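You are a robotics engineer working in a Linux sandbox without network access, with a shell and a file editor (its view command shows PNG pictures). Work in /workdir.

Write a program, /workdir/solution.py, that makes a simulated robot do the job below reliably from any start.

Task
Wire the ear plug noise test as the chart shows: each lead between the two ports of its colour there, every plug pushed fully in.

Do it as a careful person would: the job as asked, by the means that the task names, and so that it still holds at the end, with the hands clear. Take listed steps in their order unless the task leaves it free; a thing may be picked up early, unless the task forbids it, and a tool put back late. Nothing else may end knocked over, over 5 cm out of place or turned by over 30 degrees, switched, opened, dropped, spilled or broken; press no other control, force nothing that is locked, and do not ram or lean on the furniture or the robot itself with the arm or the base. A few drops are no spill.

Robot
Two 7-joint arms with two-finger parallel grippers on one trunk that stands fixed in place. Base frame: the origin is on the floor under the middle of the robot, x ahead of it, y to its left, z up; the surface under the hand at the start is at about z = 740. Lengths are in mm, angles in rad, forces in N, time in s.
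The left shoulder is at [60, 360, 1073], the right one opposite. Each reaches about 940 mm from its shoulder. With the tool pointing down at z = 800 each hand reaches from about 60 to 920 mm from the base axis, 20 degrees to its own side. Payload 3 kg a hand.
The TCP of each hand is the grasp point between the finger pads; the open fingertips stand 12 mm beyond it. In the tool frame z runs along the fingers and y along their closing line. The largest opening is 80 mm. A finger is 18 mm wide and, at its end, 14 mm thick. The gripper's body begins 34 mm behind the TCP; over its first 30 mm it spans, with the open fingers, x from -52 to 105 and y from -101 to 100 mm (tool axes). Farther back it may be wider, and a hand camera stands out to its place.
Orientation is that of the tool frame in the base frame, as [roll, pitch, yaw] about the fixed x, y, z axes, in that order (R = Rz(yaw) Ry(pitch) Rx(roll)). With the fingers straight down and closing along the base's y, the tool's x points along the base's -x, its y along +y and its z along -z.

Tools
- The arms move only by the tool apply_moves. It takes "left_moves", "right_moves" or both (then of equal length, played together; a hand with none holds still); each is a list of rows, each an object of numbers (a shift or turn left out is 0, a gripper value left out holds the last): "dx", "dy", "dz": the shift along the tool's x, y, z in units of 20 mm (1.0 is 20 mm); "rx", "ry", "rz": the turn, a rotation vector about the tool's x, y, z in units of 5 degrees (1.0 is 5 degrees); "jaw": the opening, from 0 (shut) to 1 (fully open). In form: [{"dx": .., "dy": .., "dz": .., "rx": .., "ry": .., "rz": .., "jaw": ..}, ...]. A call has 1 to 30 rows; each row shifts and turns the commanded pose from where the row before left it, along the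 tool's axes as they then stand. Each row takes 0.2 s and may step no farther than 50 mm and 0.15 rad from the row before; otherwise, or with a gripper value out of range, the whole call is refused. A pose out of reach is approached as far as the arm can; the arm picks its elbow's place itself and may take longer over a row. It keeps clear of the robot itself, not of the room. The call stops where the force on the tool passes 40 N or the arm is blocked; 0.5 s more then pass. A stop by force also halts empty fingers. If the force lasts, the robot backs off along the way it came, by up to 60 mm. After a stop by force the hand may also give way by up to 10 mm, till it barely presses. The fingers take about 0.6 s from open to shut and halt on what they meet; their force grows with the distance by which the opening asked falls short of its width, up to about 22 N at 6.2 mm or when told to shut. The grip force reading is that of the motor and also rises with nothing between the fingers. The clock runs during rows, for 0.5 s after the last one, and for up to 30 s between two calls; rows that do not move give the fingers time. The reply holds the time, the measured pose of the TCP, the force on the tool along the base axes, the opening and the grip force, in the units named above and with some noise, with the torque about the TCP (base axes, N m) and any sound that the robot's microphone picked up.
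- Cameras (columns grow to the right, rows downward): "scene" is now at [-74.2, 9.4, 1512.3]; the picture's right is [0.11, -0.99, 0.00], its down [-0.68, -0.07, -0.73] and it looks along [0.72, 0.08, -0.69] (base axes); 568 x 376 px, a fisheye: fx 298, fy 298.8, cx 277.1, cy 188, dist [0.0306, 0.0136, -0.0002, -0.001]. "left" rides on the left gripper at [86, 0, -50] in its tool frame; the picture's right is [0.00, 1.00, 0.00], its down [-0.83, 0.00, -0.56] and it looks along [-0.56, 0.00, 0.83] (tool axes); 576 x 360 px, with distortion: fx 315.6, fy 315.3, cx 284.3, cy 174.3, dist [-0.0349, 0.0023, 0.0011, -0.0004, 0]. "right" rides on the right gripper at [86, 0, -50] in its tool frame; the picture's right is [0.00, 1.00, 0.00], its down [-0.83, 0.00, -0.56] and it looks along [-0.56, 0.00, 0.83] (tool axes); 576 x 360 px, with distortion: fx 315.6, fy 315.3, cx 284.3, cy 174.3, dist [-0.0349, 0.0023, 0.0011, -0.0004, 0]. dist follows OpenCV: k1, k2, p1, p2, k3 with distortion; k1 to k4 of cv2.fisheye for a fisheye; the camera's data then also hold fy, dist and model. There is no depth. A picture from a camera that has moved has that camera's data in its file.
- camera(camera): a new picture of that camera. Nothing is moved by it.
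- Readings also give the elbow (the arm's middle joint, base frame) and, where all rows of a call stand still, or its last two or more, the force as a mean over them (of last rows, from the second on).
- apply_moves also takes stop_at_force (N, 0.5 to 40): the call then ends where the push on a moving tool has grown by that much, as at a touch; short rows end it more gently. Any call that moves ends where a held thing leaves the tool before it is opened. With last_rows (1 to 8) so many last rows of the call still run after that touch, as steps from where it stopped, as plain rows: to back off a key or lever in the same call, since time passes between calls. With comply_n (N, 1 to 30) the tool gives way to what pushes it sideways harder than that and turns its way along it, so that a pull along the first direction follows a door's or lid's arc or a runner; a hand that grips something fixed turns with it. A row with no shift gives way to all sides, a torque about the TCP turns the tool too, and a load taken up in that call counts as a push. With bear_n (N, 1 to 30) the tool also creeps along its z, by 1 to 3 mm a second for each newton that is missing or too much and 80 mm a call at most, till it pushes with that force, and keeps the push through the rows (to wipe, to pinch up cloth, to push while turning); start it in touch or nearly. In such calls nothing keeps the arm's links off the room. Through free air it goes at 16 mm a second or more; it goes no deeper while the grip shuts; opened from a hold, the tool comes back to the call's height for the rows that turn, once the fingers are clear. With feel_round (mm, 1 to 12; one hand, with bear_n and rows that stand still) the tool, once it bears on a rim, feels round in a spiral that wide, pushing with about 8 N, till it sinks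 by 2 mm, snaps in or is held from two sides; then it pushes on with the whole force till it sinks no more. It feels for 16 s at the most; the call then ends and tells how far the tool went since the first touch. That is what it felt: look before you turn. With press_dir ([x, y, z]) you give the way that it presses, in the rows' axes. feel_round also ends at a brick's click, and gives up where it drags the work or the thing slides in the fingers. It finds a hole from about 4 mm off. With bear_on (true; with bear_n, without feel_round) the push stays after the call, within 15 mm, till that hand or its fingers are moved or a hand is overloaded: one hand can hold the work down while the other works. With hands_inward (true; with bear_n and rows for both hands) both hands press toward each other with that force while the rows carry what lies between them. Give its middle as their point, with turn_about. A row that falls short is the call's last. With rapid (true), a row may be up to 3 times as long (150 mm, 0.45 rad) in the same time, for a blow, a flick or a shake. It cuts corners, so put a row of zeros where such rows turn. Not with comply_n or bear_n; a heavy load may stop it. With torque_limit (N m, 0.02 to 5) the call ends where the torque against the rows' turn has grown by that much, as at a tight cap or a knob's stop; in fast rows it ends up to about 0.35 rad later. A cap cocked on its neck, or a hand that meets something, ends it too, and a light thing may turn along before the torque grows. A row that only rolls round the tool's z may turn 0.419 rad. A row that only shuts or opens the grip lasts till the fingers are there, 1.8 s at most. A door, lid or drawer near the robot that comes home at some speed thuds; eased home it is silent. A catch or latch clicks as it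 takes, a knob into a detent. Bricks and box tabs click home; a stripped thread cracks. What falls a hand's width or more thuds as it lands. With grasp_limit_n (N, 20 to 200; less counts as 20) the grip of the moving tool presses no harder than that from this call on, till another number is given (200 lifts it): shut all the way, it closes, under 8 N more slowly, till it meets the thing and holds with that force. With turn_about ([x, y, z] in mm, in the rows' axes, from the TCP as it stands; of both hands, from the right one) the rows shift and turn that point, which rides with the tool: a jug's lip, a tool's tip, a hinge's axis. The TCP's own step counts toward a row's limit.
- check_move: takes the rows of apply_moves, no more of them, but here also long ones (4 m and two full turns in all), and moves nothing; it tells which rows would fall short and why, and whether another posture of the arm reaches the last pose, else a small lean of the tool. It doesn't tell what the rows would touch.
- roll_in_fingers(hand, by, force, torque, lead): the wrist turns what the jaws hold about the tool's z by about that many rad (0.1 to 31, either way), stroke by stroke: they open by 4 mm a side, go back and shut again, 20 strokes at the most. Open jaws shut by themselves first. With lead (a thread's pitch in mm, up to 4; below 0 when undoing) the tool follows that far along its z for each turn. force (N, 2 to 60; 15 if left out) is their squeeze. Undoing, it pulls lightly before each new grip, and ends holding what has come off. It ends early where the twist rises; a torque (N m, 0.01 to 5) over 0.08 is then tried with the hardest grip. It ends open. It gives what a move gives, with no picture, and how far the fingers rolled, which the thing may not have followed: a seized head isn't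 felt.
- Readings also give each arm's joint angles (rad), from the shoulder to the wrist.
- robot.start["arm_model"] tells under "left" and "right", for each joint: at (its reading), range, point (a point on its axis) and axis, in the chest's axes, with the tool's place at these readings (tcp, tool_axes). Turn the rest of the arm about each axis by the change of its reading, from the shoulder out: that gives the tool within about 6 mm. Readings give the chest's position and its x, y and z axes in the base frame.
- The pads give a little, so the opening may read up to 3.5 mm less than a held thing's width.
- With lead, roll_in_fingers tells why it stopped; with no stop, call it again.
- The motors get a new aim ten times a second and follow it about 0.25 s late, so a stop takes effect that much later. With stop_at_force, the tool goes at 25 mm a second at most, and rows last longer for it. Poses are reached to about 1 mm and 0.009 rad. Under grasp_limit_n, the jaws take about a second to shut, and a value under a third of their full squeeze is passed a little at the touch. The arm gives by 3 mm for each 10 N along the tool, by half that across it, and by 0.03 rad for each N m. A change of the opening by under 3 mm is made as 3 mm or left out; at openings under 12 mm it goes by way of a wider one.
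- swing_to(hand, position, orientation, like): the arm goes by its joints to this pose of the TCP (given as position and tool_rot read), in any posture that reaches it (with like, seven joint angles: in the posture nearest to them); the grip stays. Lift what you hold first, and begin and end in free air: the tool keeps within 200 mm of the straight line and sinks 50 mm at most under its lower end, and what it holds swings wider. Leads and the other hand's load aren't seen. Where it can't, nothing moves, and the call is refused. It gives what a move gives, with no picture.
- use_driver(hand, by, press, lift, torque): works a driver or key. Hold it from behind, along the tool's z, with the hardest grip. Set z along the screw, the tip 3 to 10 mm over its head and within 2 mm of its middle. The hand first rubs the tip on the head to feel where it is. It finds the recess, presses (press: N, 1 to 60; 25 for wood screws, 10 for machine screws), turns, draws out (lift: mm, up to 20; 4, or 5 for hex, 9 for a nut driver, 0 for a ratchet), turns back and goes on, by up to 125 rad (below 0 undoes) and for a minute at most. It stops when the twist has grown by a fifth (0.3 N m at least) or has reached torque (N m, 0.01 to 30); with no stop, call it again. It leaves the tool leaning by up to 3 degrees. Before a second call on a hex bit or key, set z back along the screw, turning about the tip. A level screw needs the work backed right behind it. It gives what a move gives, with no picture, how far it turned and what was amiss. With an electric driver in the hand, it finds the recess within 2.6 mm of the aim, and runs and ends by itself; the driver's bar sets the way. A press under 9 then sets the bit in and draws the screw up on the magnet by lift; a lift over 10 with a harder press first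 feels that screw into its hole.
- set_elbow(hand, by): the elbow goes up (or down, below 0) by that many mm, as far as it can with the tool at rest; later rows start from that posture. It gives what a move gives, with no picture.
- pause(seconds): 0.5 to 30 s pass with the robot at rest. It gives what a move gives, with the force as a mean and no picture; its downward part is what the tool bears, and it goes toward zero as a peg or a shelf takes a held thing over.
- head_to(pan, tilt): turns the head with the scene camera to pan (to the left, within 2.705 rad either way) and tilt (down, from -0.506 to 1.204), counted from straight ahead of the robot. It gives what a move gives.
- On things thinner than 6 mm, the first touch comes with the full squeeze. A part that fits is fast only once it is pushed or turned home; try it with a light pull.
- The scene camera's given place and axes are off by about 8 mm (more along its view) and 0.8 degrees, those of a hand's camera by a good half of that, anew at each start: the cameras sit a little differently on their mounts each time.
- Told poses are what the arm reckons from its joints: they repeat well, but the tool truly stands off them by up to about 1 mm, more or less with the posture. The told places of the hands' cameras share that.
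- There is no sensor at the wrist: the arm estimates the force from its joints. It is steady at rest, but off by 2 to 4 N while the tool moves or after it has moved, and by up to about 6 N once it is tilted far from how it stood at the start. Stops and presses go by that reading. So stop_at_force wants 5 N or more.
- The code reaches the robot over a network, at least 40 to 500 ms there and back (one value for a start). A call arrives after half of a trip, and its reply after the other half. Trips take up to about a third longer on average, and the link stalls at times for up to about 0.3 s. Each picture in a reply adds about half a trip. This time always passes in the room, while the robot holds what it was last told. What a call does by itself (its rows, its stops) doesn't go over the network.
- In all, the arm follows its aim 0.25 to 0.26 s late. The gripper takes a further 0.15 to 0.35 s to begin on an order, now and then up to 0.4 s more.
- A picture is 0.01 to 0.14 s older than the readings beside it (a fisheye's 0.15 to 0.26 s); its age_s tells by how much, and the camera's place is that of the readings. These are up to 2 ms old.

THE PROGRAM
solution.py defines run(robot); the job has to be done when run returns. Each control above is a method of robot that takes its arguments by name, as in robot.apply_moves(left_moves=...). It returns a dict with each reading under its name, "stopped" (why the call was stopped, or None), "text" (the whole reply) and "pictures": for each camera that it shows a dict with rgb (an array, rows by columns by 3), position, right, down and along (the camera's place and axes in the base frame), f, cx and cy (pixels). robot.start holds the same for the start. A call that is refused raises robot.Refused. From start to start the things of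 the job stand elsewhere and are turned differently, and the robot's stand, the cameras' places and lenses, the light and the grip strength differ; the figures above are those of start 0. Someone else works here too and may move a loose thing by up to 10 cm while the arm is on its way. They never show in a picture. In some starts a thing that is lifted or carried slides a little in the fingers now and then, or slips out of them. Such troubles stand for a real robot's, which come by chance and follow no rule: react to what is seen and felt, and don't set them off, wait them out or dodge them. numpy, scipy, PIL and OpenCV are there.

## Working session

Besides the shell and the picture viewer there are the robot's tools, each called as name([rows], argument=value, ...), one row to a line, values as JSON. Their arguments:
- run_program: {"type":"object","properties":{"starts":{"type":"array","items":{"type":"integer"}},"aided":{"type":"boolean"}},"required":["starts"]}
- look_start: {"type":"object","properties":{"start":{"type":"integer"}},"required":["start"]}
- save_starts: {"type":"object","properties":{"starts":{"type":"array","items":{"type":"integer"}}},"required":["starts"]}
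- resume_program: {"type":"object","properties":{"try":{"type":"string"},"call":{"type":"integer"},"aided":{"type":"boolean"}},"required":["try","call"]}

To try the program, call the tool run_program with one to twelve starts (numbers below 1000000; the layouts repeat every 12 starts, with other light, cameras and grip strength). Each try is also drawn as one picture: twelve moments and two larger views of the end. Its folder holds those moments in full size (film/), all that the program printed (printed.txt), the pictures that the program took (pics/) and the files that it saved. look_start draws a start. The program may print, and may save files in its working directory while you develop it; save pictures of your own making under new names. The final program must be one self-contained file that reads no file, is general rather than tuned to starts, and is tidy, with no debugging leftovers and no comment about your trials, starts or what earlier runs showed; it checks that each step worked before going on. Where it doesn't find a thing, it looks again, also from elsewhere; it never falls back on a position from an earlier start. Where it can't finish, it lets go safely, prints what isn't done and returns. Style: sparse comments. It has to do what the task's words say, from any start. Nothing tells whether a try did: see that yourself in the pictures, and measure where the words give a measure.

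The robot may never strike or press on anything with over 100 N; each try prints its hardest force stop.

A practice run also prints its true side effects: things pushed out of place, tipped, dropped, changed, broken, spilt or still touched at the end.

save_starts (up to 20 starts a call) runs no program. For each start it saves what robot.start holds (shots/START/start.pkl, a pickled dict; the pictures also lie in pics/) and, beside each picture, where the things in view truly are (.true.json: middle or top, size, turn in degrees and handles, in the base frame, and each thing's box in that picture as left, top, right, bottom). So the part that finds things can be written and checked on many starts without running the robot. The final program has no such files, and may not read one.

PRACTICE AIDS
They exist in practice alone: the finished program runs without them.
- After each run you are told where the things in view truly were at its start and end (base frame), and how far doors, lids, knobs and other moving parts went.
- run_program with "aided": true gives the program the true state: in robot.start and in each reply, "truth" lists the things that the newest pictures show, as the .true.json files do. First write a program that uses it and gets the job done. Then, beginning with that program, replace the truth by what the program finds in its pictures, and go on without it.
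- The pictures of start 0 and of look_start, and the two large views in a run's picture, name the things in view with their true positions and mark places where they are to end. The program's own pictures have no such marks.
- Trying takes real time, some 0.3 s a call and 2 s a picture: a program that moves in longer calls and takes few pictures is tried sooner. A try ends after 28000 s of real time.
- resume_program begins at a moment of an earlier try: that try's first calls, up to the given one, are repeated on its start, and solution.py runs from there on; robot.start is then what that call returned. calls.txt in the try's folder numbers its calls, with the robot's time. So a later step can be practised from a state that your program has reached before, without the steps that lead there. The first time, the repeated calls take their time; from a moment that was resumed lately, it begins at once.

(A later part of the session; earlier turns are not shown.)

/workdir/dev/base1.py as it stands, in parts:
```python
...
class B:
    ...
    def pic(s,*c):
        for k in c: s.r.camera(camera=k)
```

View /workdir/dev/m1.png

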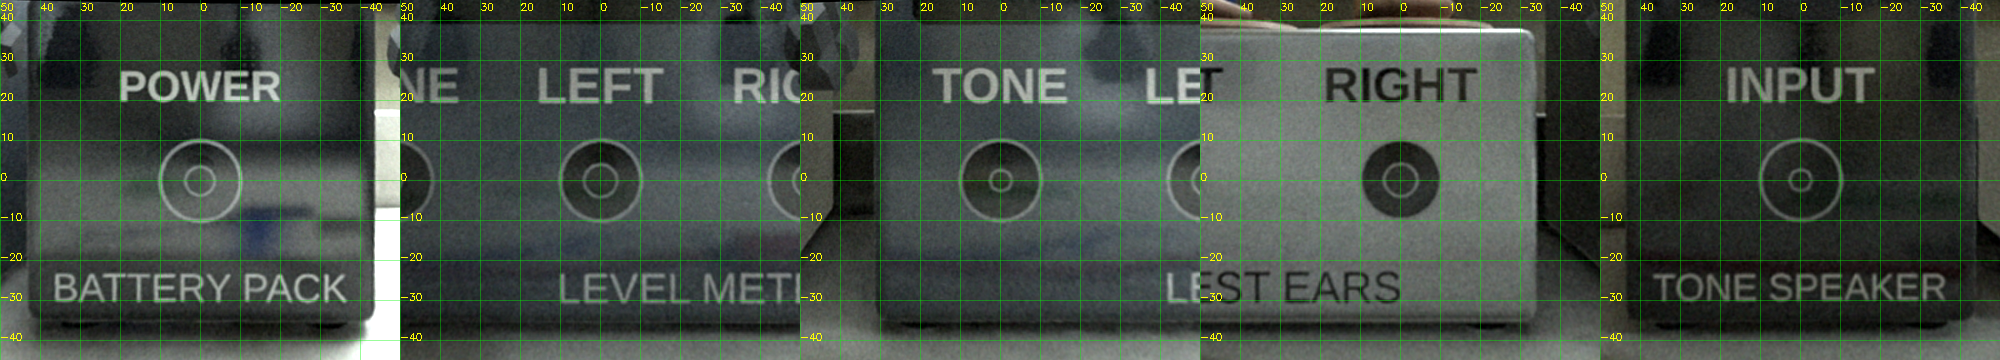

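```bash
cd /workdir; mkdir -p src; cat > src/a_geom.py <<'E'
"""Wire the ear plug noise test: four leads, eight plugs, as the chart shows."""
from collections import namedtuple

import cv2
import numpy as np
from scipy import ndimage
from scipy.optimize import least_squares
from scipy.sparse import coo_matrix
from scipy.sparse.csgraph import dijkstra
from scipy.spatial import cKDTree
from scipy.spatial.transform import Rotation

UP = np.array([0.0, 0.0, 1.0])
TABLE = 740.0
SOCKET_HEIGHT = 40.5
RING = 10.0


def heading(deg):
    return np.array([np.cos(np.radians(deg)), np.sin(np.radians(deg)), 0.0])


def bearing(v):
    return float(np.degrees(np.arctan2(v[1], v[0])))


def wrap(deg):
    return (deg + 180.0) % 360.0 - 180.0


def at_height(p, z):
    return np.array([p[0], p[1], z], float)


def tool(deg, tilt):
    """Tool axes with the fingers leaning by `tilt` toward the bearing `deg`, the camera trailing."""
    return Rotation.from_euler("ZY", [deg, -tilt], degrees=True).as_matrix() @ np.diag([-1.0, 1.0, -1.0])


class View:
    """A picture with its camera; `mount` is the shared correction of the camera's told place."""

    def __init__(self, pic, mount):
        self.pic, self.mount = pic, mount
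        self.rgb = np.asarray(pic["rgb"], np.float32)
        self.log = np.log(cv2.GaussianBlur(self.rgb.mean(2), (0, 0), 0.6) + 8)
        self.told = np.array(pic["position"], float)
        self.told_axes = Rotation.from_matrix(np.column_stack([pic["right"], pic["down"], pic["along"]])).as_matrix()
        self.dist = np.array(pic["dist"], float)
        self.fisheye = pic["model"] == "fisheye"
        self.K = np.array([[pic["f"], 0, pic["cx"]], [0, pic["fy"], pic["cy"]], [0, 0, 1]], float)

    @property
    def eye(self):
        return self.told + self.told_axes @ self.mount[:3]

    @property
    def axes(self):
        return self.told_axes @ Rotation.from_rotvec(self.mount[3:]).as_matrix()

    def project(self, points):
        q = (np.asarray(points, float) - self.eye) @ self.axes
        x, y, z, k = q[..., 0], q[..., 1], q[..., 2], self.dist
        if self.fisheye:
            r = np.maximum(np.hypot(x, y), 1e-9)
            t = np.arctan2(r, z)
            s = t * (1 + t**2 * (k[0] + t**2 * (k[1] + t**2 * (k[2] + t**2 * k[3])))) / r
            a, b = x * s, y * s
        else:
            z = np.maximum(z, 0.3 * np.hypot(x, y) + 1e-3)
            x, y = x / z, y / z
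            r2 = np.minimum(x * x + y * y, 3.0)
            s = 1 + r2 * (k[0] + r2 * (k[1] + r2 * k[4]))
            a = x * s + 2 * k[2] * x * y + k[3] * (r2 + 2 * x * x)
            b = y * s + k[2] * (r2 + 2 * y * y) + 2 * k[3] * x * y
        return np.stack([self.K[0, 0] * a + self.K[0, 2], self.K[1, 1] * b + self.K[1, 2]], -1)

    def rays(self, pixels):
        undistort = cv2.fisheye.undistortPoints if self.fisheye else cv2.undistortPoints
        xy = undistort(np.asarray(pixels, float).reshape(-1, 1, 2), self.K, self.dist)[:, 0]
        d = np.column_stack([xy, np.ones(len(xy))]) @ self.axes.T
        return d / np.linalg.norm(d, axis=1, keepdims=True)

    def on_plane(self, pixels, point, normal):
        d = self.rays(pixels)
        return self.eye + d * ((point - self.eye) @ normal / (d @ normal))[:, None]

    def shows(self, points, margin=4):
        """True where points fall in the picture, clear of the band that the fingers may cover."""
        u, v = np.moveaxis(self.project(points), -1, 0)
        h, w = self.log.shape
        return (u > margin) & (u < w - margin) & (v > margin) & (v < (h if self.fisheye else 0.77 * h) - margin)

    def sample(self, image, points):
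        return lookup(image, self.project(points))


def lookup(image, pixels):
    flat = np.asarray(pixels, np.float32).reshape(-1, 2)
    padded = np.zeros((-(-len(flat) // 1024) * 1024, 2), np.float32)
    padded[:len(flat)] = flat
    out = cv2.remap(image, padded.reshape(-1, 1024, 2), None, cv2.INTER_LINEAR, borderMode=cv2.BORDER_REPLICATE)
    return out.reshape((-1,) + image.shape[2:])[:len(flat)].reshape(pixels.shape[:-1] + image.shape[2:])


def lattice(origin, ex, xs, ey, ys):
    return origin + np.asarray(xs)[None, :, None] * ex + np.asarray(ys)[:, None, None] * ey

E
cat > src/b_sock.py <<'E'

def ring_score(view, centres, deg):
    """How much each point looks like the middle of a socket on an upright face (about 1 at best)."""
    mid = view.project(centres)
    side, up = view.project(centres + heading(deg + 90)) - mid, view.project(centres + UP) - mid
    total = 0
    for t in np.arange(20) * np.pi / 10:
        spoke = side * np.cos(t) + up * np.sin(t)
        core, small, wide, gap, rim = (lookup(view.log, mid + r * spoke) for r in (0.5, 2.6, 3.9, 7.4, RING))
        total = total + 1.2 * np.tanh((rim - gap) / 0.1) + 0.8 * np.tanh((np.maximum(small, wide) - np.maximum(gap, core)) / 0.1)
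    return total / 40


def ring_centre(view, centre, deg):
    """The pixel about which the socket near `centre` is most nearly round, and how round that is."""
    t = np.arange(60) * np.pi / 30
    spokes = np.cos(t)[:, None] * heading(deg + 90) + np.sin(t)[:, None] * UP
    radii = np.arange(1.0, 12.6, 0.25)
    for _ in range(8):
        points = centre + spokes[:, None] * radii[:, None]
        polar = view.sample(view.log, points)
        polar = polar - ndimage.gaussian_filter1d(polar, 6, axis=1, mode="nearest")
        profile = np.median(polar, 0)
        slope = np.gradient(profile, radii)
        likeness = polar @ profile / (np.linalg.norm(polar, axis=1) * np.linalg.norm(profile) + 1e-9)
        shift = -(polar @ slope) / (np.maximum(polar @ profile / (profile @ profile + 1e-9), 0.5) * (slope @ slope) + 1e-9)
        weight = np.clip(likeness - 0.3, 0.01, 1) * view.shows(points[:, -1], 0)
        design = np.column_stack([np.cos(t), np.sin(t), np.ones(len(t))])
        fit = np.zeros(3)
        for _ in range(3):
            w = weight / np.sqrt(1 + ((shift - design @ fit) / 0.4) ** 2)
            fit = np.linalg.lstsq(design * w[:, None], shift * w, rcond=None)[0]
        centre = centre + np.clip(fit[0], -1, 1) * heading(deg + 90) + np.clip(fit[1], -1, 1) * UP
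    return view.project(centre), float(np.percentile(likeness, 45))


def find_rings(view, origin, deg, across, deep, z):
    """Pixels of the sockets in a picture, searched for at height z round `origin`."""
    points = lattice(at_height(origin, z), heading(deg + 90), np.arange(-across, across, 0.9),
                     heading(deg), np.arange(-deep, deep, 1.5))
    seen = view.shows(points, 14) & ((points - view.eye) @ heading(deg) > 60)
    if not seen.any():
        return []
    score = np.zeros(seen.shape)
    score[seen] = ring_score(view, points[seen], deg)
    peaks = (score == ndimage.maximum_filter(score, 25)) & (score > 0.4)
    found = [ring_centre(view, p, deg) + (s,) for p, s in zip(points[peaks], score[peaks])]
    return found

E
cat > dev/off.py <<'E'
import sys,glob,json,re,importlib.util,pickle
import numpy as np, cv2
np.set_printoptions(precision=2,suppress=True,linewidth=200)
src=''.join(open(f).read() for f in sorted(glob.glob('/workdir/src/*.py')))
open('/tmp/all.py','w').write(src)
exec(compile(src,'/tmp/all.py','exec'))
def load(path,mount):
    path=path.replace('.png','')
    d=json.load(open(path+'.json')); d['rgb']=cv2.imread(path+'.png')[...,::-1].copy()
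    return View(d,mount)
def save(f,im): cv2.imwrite(f,np.ascontiguousarray(np.clip(im,0,255).astype(np.uint8)[...,::-1]) if im.ndim==3 else im)
def truth(s):
    T={}
    for c in ['scene','left','right']:
        for t in json.load(open('/workdir/shots/%d/pics/000_%s.true.json'%(s%12,c)))['things']:
            if 'size' in t: T[(t['name'],tuple(t['centre']))]=t
    return list(T.values())
def tile(ims,cols):
    h=max(i.shape[0] for i in ims); w=max(i.shape[1] for i in ims)
    ims=[np.pad(i,((0,h-i.shape[0]),(0,w-i.shape[1]),(0,0))) for i in ims]
    while len(ims)%cols: ims.append(np.zeros_like(ims[0]))
    return np.vstack([np.hstack(ims[i:i+cols]) for i in range(0,len(ims),cols)])
E
cat > dev/t1.py <<'E'
exec(open('/workdir/dev/off.py').read())
import time
for s in range(12):
    fs=sorted(glob.glob('runs/008_start%d/pics/*_left.png'%s))[1:]
    m=np.array([t for t in truth(s) if t['name']=='level meter'][0]['centre']); mount=np.zeros(6)
    t0=time.time()
    print('start',s)
    for k in [0,1,2,4,6,9]:
        v=load(fs[k],mount)
        F=find_rings(v,m+heading(45)*80+heading(135)*50,-45,400,90,TABLE+SOCKET_HEIGHT)
        o=[]
        for px,l,sc in F:
            p=v.on_plane(px,UP*780.5,UP)[0]-m; o.append((p@heading(45),p@heading(135),sc,l))
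        print('  ',k,' '.join('(%d,%d %.2f %.2f)'%x for x in sorted(o)))
    print(time.time()-t0)
E
python3 dev/t1.py
```

```text
start 0
   0 (-185,80 0.46 0.63) (-168,61 0.72 0.94) (-72,55 0.81 0.95) (-19,54 0.75 0.95) (34,54 0.81 0.96) (87,54 0.53 0.89) (187,44 0.58 0.93)
   1 (-171,61 0.61 0.91) (-77,55 0.76 0.95) (-24,55 0.72 0.92) (29,54 0.80 0.96) (82,54 0.74 0.96) (181,44 0.83 0.97) (243,44 0.73 0.95) (307,19 0.52 0.54) (338,65 0.46 0.76) (357,45 0.71 0.90)
   2 (-27,55 0.48 0.84) (25,55 0.68 0.92) (77,55 0.65 0.90) (122,25 0.46 0.68) (156,25 0.43 0.76) (176,45 0.74 0.97) (219,67 0.41 0.68) (226,24 0.48 0.78) (233,67 0.42 0.80) (237,44 0.83 0.98) (283,46 0.44 0.63) (351,46 0.67 0.93)
   4 (115,-30 0.56 0.44) (137,-23 0.50 0.62) (174,46 0.99 0.96) (201,-32 0.82 0.74) (233,96 0.44 0.44) (235,46 1.00 0.98) (246,97 0.50 0.47) (349,47 1.00 0.99) (354,-37 0.47 0.71) (367,95 0.41 0.87) (409,135 0.43 0.59)
   6 (18,-19 0.41 0.58) (20,-4 0.40 0.67) (22,56 0.99 0.98) (68,-17 0.44 0.71) (75,57 1.00 0.97) (94,-9 0.41 0.97) (175,47 1.00 0.97) (225,-21 0.62 0.51) (236,48 1.00 0.96) (240,-17 0.45 0.60) (269,68 0.46 0.49) (305,38 0.61 0.68) (326,73 0.62 0.67) (349,50 0.69 0.90)
   9 (-189,108 0.50 0.82) (-170,108 0.60 0.64) (-168,62 1.00 0.97) (-155,-9 0.46 0.98) (-154,107 0.46 0.64) (-142,107 0.43 0.79) (-80,138 0.46 0.60) (-71,56 1.00 0.96) (-56,-24 0.43 0.90) (-24,102 0.57 0.69) (-17,56 0.99 0.97) (23,-8 0.46 0.79)
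0.5468630790710449
start 1
   0 (-188,79 0.53 0.90) (-82,60 0.75 0.97) (-31,60 0.79 0.95) (18,59 0.68 0.95) (69,59 0.57 0.95) (150,71 0.53 0.91)
   1 (-163,99 0.41 0.57) (-140,96 0.45 0.73) (-77,63 0.66 0.95) (-26,63 0.77 0.96) (23,62 0.75 0.96) (74,61 0.65 0.96) (155,74 0.74 0.98) (213,74 0.72 0.97) (331,53 0.44 0.91)
   2 (-20,65 0.49 0.91) (30,64 0.56 0.90) (80,63 0.56 0.95) (161,76 0.73 0.98) (219,76 0.68 0.98) (337,55 0.58 0.93)
   4 (171,81 0.99 0.96) (185,27 0.59 0.69) (226,80 1.00 0.98) (232,119 0.41 0.40) (328,100 0.43 0.47) (335,81 0.44 0.28) (337,59 1.00 0.98) (356,99 0.52 0.85) (359,-6 0.41 0.68)
   6 (26,63 1.00 0.99) (74,62 1.00 0.99) (91,6 0.58 0.98) (145,111 0.41 0.40) (152,75 1.00 0.98) (187,23 0.41 0.49) (207,75 1.00 0.98) (251,25 0.60 0.70) (266,21 0.45 0.80)
   9 (-203,119 0.55 0.84) (-190,57 0.43 0.46) (-188,80 0.98 0.96) (-178,117 0.49 0.70) (-161,115 0.47 0.40) (-85,61 1.00 0.98) (-36,60 1.00 0.97) (-6,5 0.43 0.70) (13,59 1.00 0.96)
0.45149970054626465
start 2
   0 (-193,60 0.51 0.83) (-78,53 0.98 0.95) (-27,54 0.93 0.95) (-2,74 0.40 0.72) (23,56 0.96 0.96) (74,57 0.80 0.94) (170,38 0.90 0.89)
   1 (-75,51 0.89 0.96) (-23,53 0.96 0.96) (27,54 0.97 0.96) (78,56 0.79 0.96) (171,18 0.42 0.50) (174,37 0.95 0.94) (198,62 0.45 0.62) (233,43 0.92 0.92) (250,19 0.43 0.43) (344,52 0.49 0.90)
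   2 (-21,51 0.63 0.93) (30,53 0.72 0.91) (50,71 0.43 0.79) (81,54 0.76 0.93) (178,35 0.89 0.92) (236,41 0.95 0.94) (348,50 0.84 0.93)
   4 (178,33 1.00 0.94) (198,-32 0.68 0.69) (217,85 0.43 0.45) (237,39 1.00 0.96) (241,87 0.40 0.34) (302,130 0.41 0.53) (322,95 0.51 0.52) (336,93 0.49 0.37) (347,-19 0.45 0.79) (348,48 1.00 0.98) (364,-18 0.42 0.61) (365,92 0.57 0.78) (376,-25 0.43 0.51)
   6 (20,93 0.43 0.55) (28,52 1.00 0.98) (36,93 0.43 0.46) (79,54 1.00 0.97) (99,-7 0.64 0.98) (169,85 0.42 0.40) (175,36 1.00 0.95) (217,-24 0.55 0.70) (229,-18 0.45 0.56) (232,43 1.00 0.91) (292,91 0.47 0.72) (339,52 0.49 0.90)
   9 (-208,100 0.51 0.61) (-201,-4 0.46 0.64) (-194,104 0.46 0.50) (-193,61 0.99 0.90) (-189,-3 0.43 0.94) (-174,107 0.46 0.55) (-163,109 0.45 0.67) (-80,55 1.00 0.96) (-55,101 0.40 0.60) (-36,101 0.57 0.65) (-31,56 1.00 0.95) (-20,102 0.51 0.74) (18,58 0.86 0.93) (20,-10 0.57 0.92) (41,-14 0.41 0.72)
0.5108630657196045
start 3
   0 (-177,45 0.70 0.97) (-67,63 0.54 0.95) (-15,57 0.48 0.91) (35,52 0.54 0.92) (87,47 0.42 0.93)
   1 (-177,46 0.43 0.94) (-68,63 0.63 0.90) (-16,58 0.69 0.91) (35,52 0.71 0.94) (87,47 0.60 0.96) (177,46 0.58 0.95) (237,42 0.54 0.94)
   2 (-17,59 0.65 0.88) (34,54 0.64 0.90) (86,48 0.48 0.92) (158,31 0.40 0.67) (176,47 0.70 0.96) (236,42 0.61 0.96)
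   4 (126,-20 0.50 0.44) (147,-16 0.43 0.63) (179,50 1.00 0.97) (207,-29 0.69 0.80) (228,94 0.40 0.58) (238,46 1.00 0.98) (242,96 0.44 0.44) (318,96 0.46 0.65) (332,94 0.45 0.52) (338,-20 0.42 0.86) (342,48 1.00 0.98) (360,92 0.49 0.85)
   6 (23,100 0.43 0.38) (24,10 0.43 0.39) (33,59 1.00 0.97) (36,-7 0.43 0.68) (84,54 1.00 0.97) (104,-8 0.58 0.94) (172,52 1.00 0.98) (205,-9 0.41 0.65) (218,-10 0.46 0.73) (231,48 0.74 0.97)
   9 (-176,49 1.00 0.98) (-168,95 0.42 0.57) (-68,66 1.00 0.95) (-44,103 0.43 0.48) (-24,101 0.51 0.81) (-17,60 0.99 0.94) (21,2 0.41 0.71)
0.44159984588623047
start 4
   0 (-193,56 0.52 0.52) (-183,34 0.54 0.88) (-180,55 0.54 0.58) (-162,24 0.41 0.50) (-157,53 0.48 0.68) (-76,59 0.86 0.92) (-25,54 0.88 0.91) (0,69 0.46 0.69) (25,49 0.75 0.91) (75,43 0.64 0.87) (162,35 0.72 0.95)
   1 (-159,56 0.51 0.42) (-72,60 0.78 0.85) (-21,54 0.88 0.90) (6,70 0.43 0.79) (29,49 0.81 0.88) (33,68 0.54 0.70) (80,44 0.69 0.91) (99,60 0.42 0.61) (167,36 0.96 0.97) (191,58 0.42 0.66) (204,58 0.43 0.61) (226,36 0.94 0.96) (266,47 0.48 0.53) (276,69 0.43 0.61) (330,50 0.66 0.92)
   2 (-16,57 0.55 0.83) (11,75 0.41 0.76) (34,52 0.66 0.84) (84,46 0.86 0.88) (114,15 0.46 0.60) (171,38 0.94 0.96) (230,39 0.95 0.98) (334,53 0.64 0.94)
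   4 (117,-40 0.46 0.46) (162,68 0.43 0.44) (172,35 0.99 0.96) (189,-36 0.66 0.69) (230,86 0.44 0.29) (231,35 1.00 0.98) (248,88 0.55 0.30) (303,50 0.42 0.43) (312,95 0.60 0.54) (327,93 0.60 0.47) (329,-20 0.52 0.82) (336,48 1.00 0.97) (341,-30 0.45 0.80) (356,94 0.51 0.83) (359,-28 0.41 0.67)
   6 (18,90 0.40 0.28) (33,45 1.00 0.95) (40,87 0.45 0.57) (84,40 1.00 0.95) (105,-29 0.68 0.93) (120,-35 0.41 0.53) (167,80 0.45 0.46) (172,31 1.00 0.97) (201,-22 0.40 0.49) (218,-39 0.56 0.42) (231,32 1.00 0.96) (232,-34 0.47 0.62) (247,93 0.50 0.41) (253,51 0.41 0.44) (267,52 0.47 0.58) (290,88 0.50 0.68) (323,69 0.42 0.49) (336,46 0.84 0.94)
   9 (-200,80 0.52 0.55) (-189,0 0.40 0.38) (-182,29 0.98 0.98) (-181,81 0.42 0.52) (-178,55 0.40 0.28) (-89,104 0.41 0.20) (-74,54 0.99 0.93) (-48,93 0.57 0.59) (-35,92 0.57 0.37) (-22,48 1.00 0.88) (14,-14 0.45 0.70) (29,-35 0.42 0.76) (29,42 0.99 0.89) (55,-33 0.44 0.81)
0.574333906173706
start 5
   0 (-194,66 0.88 0.91) (-81,54 0.87 0.95) (-30,54 0.90 0.97) (20,54 0.83 0.96) (71,53 0.66 0.95) (162,59 0.54 0.90)
   1 (-191,68 0.42 0.85) (-175,14 0.46 0.79) (-144,22 0.50 0.53) (-78,55 0.78 0.95) (-26,55 0.94 0.96) (24,55 0.95 0.96) (75,54 0.58 0.92) (117,38 0.41 0.55) (168,60 0.72 0.93) (227,55 0.72 0.94) (320,65 0.49 0.87) (338,47 0.66 0.92)
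   2 (-25,56 0.62 0.92) (26,56 0.86 0.94) (78,56 0.69 0.95) (164,40 0.46 0.34) (172,61 0.92 0.93) (227,77 0.51 0.66) (231,57 0.90 0.93) (343,48 0.75 0.95)
   4 (124,-1 0.48 0.36) (145,1 0.47 0.61) (177,63 1.00 0.94) (196,-3 0.67 0.69) (235,58 1.00 0.96) (235,103 0.46 0.30) (294,45 0.45 0.31) (318,101 0.41 0.44) (334,94 0.48 0.42) (342,-18 0.49 0.77) (345,49 1.00 0.98) (347,19 0.48 0.28) (350,93 0.50 0.20) (354,-27 0.51 0.83) (362,94 0.48 0.79) (370,-18 0.49 0.44)
   6 (21,97 0.47 0.45) (29,57 1.00 0.98) (30,-10 0.44 0.72) (37,97 0.45 0.63) (79,57 1.00 0.97) (80,31 0.41 0.22) (98,-4 0.59 0.96) (171,61 1.00 0.94) (196,13 0.42 0.55) (229,56 0.93 0.92) (240,80 0.45 0.37) (254,66 0.45 0.49) (282,0 0.51 0.69) (340,47 0.78 0.90)
   9 (-212,5 0.42 0.60) (-209,107 0.55 0.50) (-192,67 1.00 0.98) (-187,5 0.52 0.98) (-181,109 0.51 0.73) (-81,54 1.00 0.98) (-73,25 0.40 0.37) (-42,99 0.48 0.36) (-31,54 1.00 0.96) (-18,97 0.43 0.75) (16,-16 0.44 0.57) (19,54 1.00 0.96) (40,-18 0.40 0.74)
0.5268104076385498
start 6
   0 (-185,58 0.83 0.89) (-159,76 0.40 0.72) (-142,47 0.42 0.72) (-80,58 0.94 0.96) (-29,58 0.91 0.94) (9,77 0.42 0.75) (21,58 0.94 0.93) (72,59 0.83 0.92) (167,49 0.80 0.95)
   1 (-182,57 0.52 0.91) (-162,76 0.54 0.64) (-76,58 0.78 0.91) (-25,58 0.89 0.95) (-13,76 0.54 0.81) (2,76 0.41 0.69) (25,58 0.99 0.94) (76,58 0.91 0.94) (122,41 0.47 0.58) (171,49 0.95 0.95) (182,28 0.45 0.83) (197,69 0.42 0.76) (208,71 0.43 0.53) (230,49 0.94 0.95) (285,32 0.41 0.57) (299,19 0.41 0.60) (341,78 0.56 0.90)
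   2 (-22,58 0.66 0.89) (29,58 0.78 0.92) (49,77 0.44 0.70) (80,58 0.85 0.94) (126,35 0.49 0.67) (131,63 0.42 0.62) (175,49 0.96 0.96) (216,69 0.45 0.60) (231,70 0.44 0.65) (232,25 0.43 0.52) (234,49 0.95 0.97) (290,56 0.41 0.67) (315,45 0.42 0.67) (330,42 0.41 0.73) (345,78 0.71 0.92)
   4 (126,-22 0.49 0.50) (161,76 0.42 0.25) (178,48 1.00 0.96) (198,-17 0.68 0.68) (227,94 0.41 0.44) (237,48 1.00 0.98) (246,97 0.41 0.47) (324,117 0.50 0.43) (330,10 0.47 0.59) (345,111 0.50 0.23) (346,76 1.00 0.97) (350,7 0.52 0.62) (363,115 0.56 0.80) (373,13 0.53 0.56) (375,89 0.44 0.51)
   6 (19,95 0.43 0.40) (27,54 1.00 0.97) (29,-16 0.42 0.70) (36,95 0.47 0.52) (72,77 0.50 0.43) (78,55 1.00 0.96) (85,96 0.40 0.32) (98,-7 0.61 0.95) (166,92 0.47 0.40) (172,47 1.00 0.96) (218,-17 0.50 0.49) (230,48 1.00 0.95) (263,116 0.52 0.56) (281,92 0.43 0.56) (284,37 0.40 0.42) (304,25 0.42 0.54) (337,77 0.63 0.89)
   9 (-204,101 0.50 0.44) (-184,57 1.00 0.98) (-81,57 1.00 0.97) (-34,101 0.51 0.71) (-30,58 1.00 0.95) (-18,101 0.54 0.64) (-14,28 0.41 0.26) (2,0 0.51 0.68) (19,58 0.93 0.93) (20,-9 0.49 0.91) (42,-14 0.40 0.73)
0.564896821975708
start 7
   0 (-189,76 0.58 0.88) (-82,60 0.69 0.97) (-30,60 0.69 0.96) (21,60 0.83 0.96) (72,60 0.48 0.95) (126,16 0.44 0.74) (160,67 0.71 0.88)
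   1 (-189,76 0.64 0.71) (-162,25 0.44 0.63) (-146,90 0.43 0.72) (-81,59 0.68 0.94) (-29,59 0.62 0.96) (21,60 0.70 0.95) (73,60 0.72 0.97) (160,66 0.65 0.91) (220,74 0.71 0.91) (295,41 0.44 0.75) (314,21 0.42 0.73) (324,98 0.40 0.76) (341,81 0.51 0.85)
   2 (-28,59 0.49 0.89) (23,60 0.54 0.92) (75,60 0.51 0.94) (122,65 0.42 0.53) (162,67 0.54 0.90) (221,75 0.60 0.87) (343,81 0.46 0.94)
   4 (169,72 0.87 0.88) (184,23 0.55 0.78) (226,80 0.98 0.94) (320,122 0.51 0.42) (333,121 0.48 0.24) (343,86 1.00 0.98) (360,124 0.58 0.92) (362,-8 0.43 0.48) (367,30 0.42 0.70)
   6 (7,-3 0.40 0.84) (14,99 0.42 0.39) (18,-4 0.40 0.67) (21,61 1.00 0.98) (30,99 0.47 0.68) (71,61 1.00 0.98) (87,2 0.56 0.98) (155,68 1.00 0.95) (164,111 0.42 0.40) (190,17 0.51 0.68) (207,18 0.45 0.62) (211,76 1.00 0.94) (238,88 0.50 0.47) (257,24 0.55 0.62) (271,23 0.64 0.70) (274,62 0.43 0.60) (284,117 0.42 0.54) (289,100 0.40 0.47) (328,81 0.78 0.83)
   9 (-204,123 0.54 0.88) (-190,122 0.50 0.62) (-189,83 1.00 0.93) (-178,119 0.52 0.44) (-162,115 0.54 0.41) (-86,66 1.00 0.98) (-77,-1 0.41 0.87) (-38,107 0.44 0.70) (-36,66 1.00 0.97) (-22,106 0.47 0.80) (-14,36 0.45 0.41) (12,66 0.96 0.96)
0.5252149105072021
start 8
   0 (-189,69 0.81 0.84) (-83,64 0.91 0.94) (-33,64 0.86 0.96) (16,64 0.80 0.95) (66,64 0.61 0.95) (148,69 0.58 0.93)
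   1 (-185,71 0.84 0.75) (-77,66 0.86 0.92) (-27,66 0.87 0.96) (23,65 0.89 0.96) (73,65 0.62 0.96) (156,71 0.80 0.98) (165,50 0.45 0.67) (214,69 0.86 0.96) (320,58 0.43 0.90)
   2 (-22,66 0.69 0.93) (28,65 0.68 0.94) (79,65 0.72 0.94) (152,50 0.44 0.44) (162,71 0.89 0.96) (210,89 0.40 0.71) (220,69 0.91 0.96) (328,58 0.78 0.94) (349,75 0.42 0.78)
   4 (174,74 1.00 0.95) (190,18 0.63 0.68) (229,72 1.00 0.98) (311,103 0.40 0.47) (324,101 0.47 0.44) (331,61 1.00 0.98) (350,-2 0.50 0.58) (351,101 0.53 0.83)
   6 (25,65 1.00 0.99) (26,4 0.48 0.68) (73,65 1.00 0.98) (89,11 0.55 0.97) (136,109 0.40 0.24) (151,72 1.00 0.98) (169,29 0.40 0.43) (204,71 0.99 0.96) (230,81 0.45 0.55) (245,23 0.55 0.69)
   9 (-203,114 0.53 0.83) (-189,72 1.00 0.94) (-184,12 0.44 0.95) (-178,110 0.45 0.56) (-163,106 0.56 0.36) (-88,67 1.00 0.98) (-76,12 0.43 0.43) (-61,106 0.40 0.51) (-51,7 0.43 0.98) (-41,106 0.41 0.48) (-41,66 1.00 0.97) (-27,105 0.44 0.72) (6,66 1.00 0.95)
0.4829082489013672
start 9
   0 (-184,61 0.53 0.94) (-78,60 0.63 0.95) (-26,57 0.67 0.94) (24,55 0.54 0.91) (76,53 0.46 0.94) (174,23 0.42 0.94)
   1 (-77,60 0.64 0.93) (-26,57 0.66 0.97) (16,74 0.43 0.82) (25,55 0.63 0.96) (77,53 0.46 0.96) (174,23 0.49 0.98) (234,23 0.58 0.97) (342,43 0.56 0.92)
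   2 (-24,58 0.52 0.84) (27,55 0.62 0.91) (78,52 0.49 0.87) (175,24 0.52 0.98) (235,23 0.59 0.98) (342,43 0.46 0.94)
   4 (161,57 0.49 0.29) (178,27 0.98 0.98) (237,27 0.99 0.99) (317,89 0.40 0.50) (339,70 0.41 0.35) (342,46 1.00 0.98) (347,91 0.46 0.31) (360,94 0.47 0.89)
   6 (19,97 0.42 0.63) (21,78 0.41 0.38) (26,56 1.00 0.98) (76,54 1.00 0.97) (83,95 0.40 0.59) (96,-8 0.50 0.96) (171,27 1.00 0.98) (214,-37 0.44 0.55) (230,27 0.94 0.99) (244,69 0.40 0.44) (334,47 0.61 0.88)
   9 (-203,105 0.43 0.56) (-184,62 1.00 0.99) (-79,61 0.99 0.98) (-62,103 0.40 0.73) (-32,102 0.51 0.74) (-28,59 0.99 0.96) (-16,100 0.51 0.72) (7,0 0.44 0.73)
0.4547100067138672
start 10
   0 (-184,45 0.64 0.94) (-83,54 0.73 0.93) (-31,59 0.65 0.89) (-18,78 0.40 0.65) (7,81 0.50 0.60) (19,64 0.74 0.87) (70,68 0.58 0.84) (172,58 0.55 0.94)
   1 (-162,66 0.44 0.57) (-81,55 0.55 0.91) (-30,60 0.60 0.90) (21,65 0.81 0.91) (72,69 0.64 0.88) (173,59 0.81 0.97) (233,57 0.74 0.96) (335,46 0.70 0.74)
   2 (22,64 0.44 0.82) (74,70 0.43 0.91) (175,59 0.74 0.96) (234,57 0.85 0.97) (336,45 0.67 0.80)
   4 (134,3 0.40 0.48) (182,65 0.99 0.97) (202,4 0.67 0.69) (222,105 0.42 0.54) (239,63 0.99 0.98) (318,91 0.47 0.58) (337,51 1.00 0.92) (355,100 0.43 0.76)
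   6 (17,8 0.43 0.69) (20,69 1.00 0.95) (30,105 0.44 0.52) (69,73 1.00 0.96) (84,20 0.59 0.96) (166,63 0.99 0.98) (188,17 0.42 0.47) (223,61 0.97 0.96) (260,83 0.41 0.42) (272,7 0.61 0.79) (288,3 0.49 0.81) (322,50 0.93 0.72)
   9 (-200,96 0.56 0.61) (-187,95 0.46 0.52) (-183,52 0.97 0.98) (-175,96 0.59 0.67) (-166,-20 0.42 0.90) (-158,95 0.59 0.43) (-86,60 0.99 0.96) (-68,105 0.43 0.63) (-40,108 0.68 0.67) (-37,64 0.99 0.93) (-23,109 0.55 0.55) (10,1 0.55 0.91) (30,-1 0.41 0.73)
0.4676973819732666
start 11
   0 (-193,78 0.42 0.84) (-80,45 0.59 0.93) (-28,50 0.59 0.93) (23,54 0.62 0.88) (76,59 0.46 0.90)
   1 (-155,23 0.41 0.54) (-80,46 0.44 0.92) (-29,51 0.54 0.92) (22,56 0.56 0.89) (73,61 0.46 0.90) (235,43 0.43 0.96) (294,27 0.45 0.69)
   2 (175,50 0.47 0.94) (234,45 0.58 0.96)
   4 (121,-17 0.58 0.61) (143,-11 0.44 0.55) (174,51 0.99 0.95) (200,-28 0.71 0.80) (233,46 0.98 0.96) (244,97 0.43 0.49) (319,77 0.42 0.67) (341,56 0.45 0.36) (345,26 0.99 0.96) (349,78 0.42 0.54) (362,77 0.49 0.79) (376,40 0.46 0.28)
   6 (6,2 0.45 0.57) (13,95 0.46 0.46) (18,-2 0.41 0.64) (20,55 1.00 0.95) (29,96 0.44 0.60) (72,60 1.00 0.96) (90,-1 0.42 0.97) (173,49 0.97 0.96) (201,-5 0.42 0.71) (222,-18 0.47 0.63) (234,45 0.77 0.95) (347,25 0.44 0.92)
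   9 (-252,-21 0.45 0.59) (-245,0 0.43 0.50) (-208,104 0.55 0.66) (-191,59 0.99 0.97) (-180,105 0.54 0.61) (-160,105 0.42 0.75) (-81,43 1.00 0.97) (-28,48 0.98 0.94) (-16,100 0.61 0.73) (25,52 0.72 0.87) (38,-23 0.41 0.79)
0.4559750556945801
```

```bash
cd /workdir; ls; ls src dev runs; cat src/a_geom.py; cat src/b_sock.py
```

```text
dev
pics
runs
shots
solution.py
src
start0
dev:
ba0.py
base0.py
base1.py
cal0.npy
camlib.py
kin.py
m1.png
m2.png
mont.py
off.py
prof.py
t1.py
top12.py

runs:
002_start1
003_start0
004_start0
005_start0
006_start0
007_start0
008_start0
008_start1
008_start10
008_start11
008_start2
008_start3
008_start4
008_start5
008_start6
008_start7
008_start8
008_start9
009_start3

src:
a_geom.py
b_sock.py
"""Wire the ear plug noise test: four leads, eight plugs, as the chart shows."""
from collections import namedtuple

import cv2
import numpy as np
from scipy import ndimage
from scipy.optimize import least_squares
from scipy.sparse import coo_matrix
from scipy.sparse.csgraph import dijkstra
from scipy.spatial import cKDTree
from scipy.spatial.transform import Rotation

UP = np.array([0.0, 0.0, 1.0])
TABLE = 740.0
SOCKET_HEIGHT = 40.5
RING = 10.0


def heading(deg):
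    return np.array([np.cos(np.radians(deg)), np.sin(np.radians(deg)), 0.0])


def bearing(v):
    return float(np.degrees(np.arctan2(v[1], v[0])))


def wrap(deg):
    return (deg + 180.0) % 360.0 - 180.0


def at_height(p, z):
    return np.array([p[0], p[1], z], float)


def tool(deg, tilt):
    """Tool axes with the fingers leaning by `tilt` toward the bearing `deg`, the camera trailing."""
    return Rotation.from_euler("ZY", [deg, -tilt], degrees=True).as_matrix() @ np.diag([-1.0, 1.0, -1.0])


class View:
    """A picture with its camera; `mount` is the shared correction of the camera's told place."""

    def __init__(self, pic, mount):
        self.pic, self.mount = pic, mount
        self.rgb = np.asarray(pic["rgb"], np.float32)
        self.log = np.log(cv2.GaussianBlur(self.rgb.mean(2), (0, 0), 0.6) + 8)
        self.told = np.array(pic["position"], float)
        self.told_axes = Rotation.from_matrix(np.column_stack([pic["right"], pic["down"], pic["along"]])).as_matrix()
        self.dist = np.array(pic["dist"], float)
        self.fisheye = pic["model"] == "fisheye"
        self.K = np.array([[pic["f"], 0, pic["cx"]], [0, pic["fy"], pic["cy"]], [0, 0, 1]], float)

    @property
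    def eye(self):
        return self.told + self.told_axes @ self.mount[:3]

    @property
    def axes(self):
        return self.told_axes @ Rotation.from_rotvec(self.mount[3:]).as_matrix()

    def project(self, points):
        q = (np.asarray(points, float) - self.eye) @ self.axes
        x, y, z, k = q[..., 0], q[..., 1], q[..., 2], self.dist
        if self.fisheye:
            r = np.maximum(np.hypot(x, y), 1e-9)
            t = np.arctan2(r, z)
            s = t * (1 + t**2 * (k[0] + t**2 * (k[1] + t**2 * (k[2] + t**2 * k[3])))) / r
            a, b = x * s, y * s
        else:
            z = np.maximum(z, 0.3 * np.hypot(x, y) + 1e-3)
            x, y = x / z, y / z
            r2 = np.minimum(x * x + y * y, 3.0)
            s = 1 + r2 * (k[0] + r2 * (k[1] + r2 * k[4]))
            a = x * s + 2 * k[2] * x * y + k[3] * (r2 + 2 * x * x)
            b = y * s + k[2] * (r2 + 2 * y * y) + 2 * k[3] * x * y
        return np.stack([self.K[0, 0] * a + self.K[0, 2], self.K[1, 1] * b + self.K[1, 2]], -1)

    def rays(self, pixels):
        undistort = cv2.fisheye.undistortPoints if self.fisheye else cv2.undistortPoints
        xy = undistort(np.asarray(pixels, float).reshape(-1, 1, 2), self.K, self.dist)[:, 0]
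        d = np.column_stack([xy, np.ones(len(xy))]) @ self.axes.T
        return d / np.linalg.norm(d, axis=1, keepdims=True)

    def on_plane(self, pixels, point, normal):
        d = self.rays(pixels)
        return self.eye + d * ((point - self.eye) @ normal / (d @ normal))[:, None]

    def shows(self, points, margin=4):
        """True where points fall in the picture, clear of the band that the fingers may cover."""
        u, v = np.moveaxis(self.project(points), -1, 0)
        h, w = self.log.shape
        return (u > margin) & (u < w - margin) & (v > margin) & (v < (h if self.fisheye else 0.77 * h) - margin)

    def sample(self, image, points):
        return lookup(image, self.project(points))


def lookup(image, pixels):
    flat = np.asarray(pixels, np.float32).reshape(-1, 2)
    padded = np.zeros((-(-len(flat) // 1024) * 1024, 2), np.float32)
    padded[:len(flat)] = flat
    out = cv2.remap(image, padded.reshape(-1, 1024, 2), None, cv2.INTER_LINEAR, borderMode=cv2.BORDER_REPLICATE)
    return out.reshape((-1,) + image.shape[2:])[:len(flat)].reshape(pixels.shape[:-1] + image.shape[2:])


def lattice(origin, ex, xs, ey, ys):
    return origin + np.asarray(xs)[None, :, None] * ex + np.asarray(ys)[:, None, None] * ey


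def ring_score(view, centres, deg):
    """How much each point looks like the middle of a socket on an upright face (about 1 at best)."""
    mid = view.project(centres)
    side, up = view.project(centres + heading(deg + 90)) - mid, view.project(centres + UP) - mid
    total = 0
    for t in np.arange(20) * np.pi / 10:
        spoke = side * np.cos(t) + up * np.sin(t)
        core, small, wide, gap, rim = (lookup(view.log, mid + r * spoke) for r in (0.5, 2.6, 3.9, 7.4, RING))
        total = total + 1.2 * np.tanh((rim - gap) / 0.1) + 0.8 * np.tanh((np.maximum(small, wide) - np.maximum(gap, core)) / 0.1)
    return total / 40


def ring_centre(view, centre, deg):
    """The pixel about which the socket near `centre` is most nearly round, and how round that is."""
    t = np.arange(60) * np.pi / 30
    spokes = np.cos(t)[:, None] * heading(deg + 90) + np.sin(t)[:, None] * UP
    radii = np.arange(1.0, 12.6, 0.25)
    for _ in range(8):
        points = centre + spokes[:, None] * radii[:, None]
        polar = view.sample(view.log, points)
        polar = polar - ndimage.gaussian_filter1d(polar, 6, axis=1, mode="nearest")
        profile = np.median(polar, 0)
        slope = np.gradient(profile, radii)
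        likeness = polar @ profile / (np.linalg.norm(polar, axis=1) * np.linalg.norm(profile) + 1e-9)
        shift = -(polar @ slope) / (np.maximum(polar @ profile / (profile @ profile + 1e-9), 0.5) * (slope @ slope) + 1e-9)
        weight = np.clip(likeness - 0.3, 0.01, 1) * view.shows(points[:, -1], 0)
        design = np.column_stack([np.cos(t), np.sin(t), np.ones(len(t))])
        fit = np.zeros(3)
        for _ in range(3):
            w = weight / np.sqrt(1 + ((shift - design @ fit) / 0.4) ** 2)
            fit = np.linalg.lstsq(design * w[:, None], shift * w, rcond=None)[0]
        centre = centre + np.clip(fit[0], -1, 1) * heading(deg + 90) + np.clip(fit[1], -1, 1) * UP
    return view.project(centre), float(np.percentile(likeness, 45))


def find_rings(view, origin, deg, across, deep, z):
    """Pixels of the sockets in a picture, searched for at height z round `origin`."""
    points = lattice(at_height(origin, z), heading(deg + 90), np.arange(-across, across, 0.9),
                     heading(deg), np.arange(-deep, deep, 1.5))
    seen = view.shows(points, 14) & ((points - view.eye) @ heading(deg) > 60)
    if not seen.any():
        return []
    score = np.zeros(seen.shape)
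    score[seen] = ring_score(view, points[seen], deg)
    peaks = (score == ndimage.maximum_filter(score, 25)) & (score > 0.4)
    found = [ring_centre(view, p, deg) + (s,) for p, s in zip(points[peaks], score[peaks])]
    return found
```

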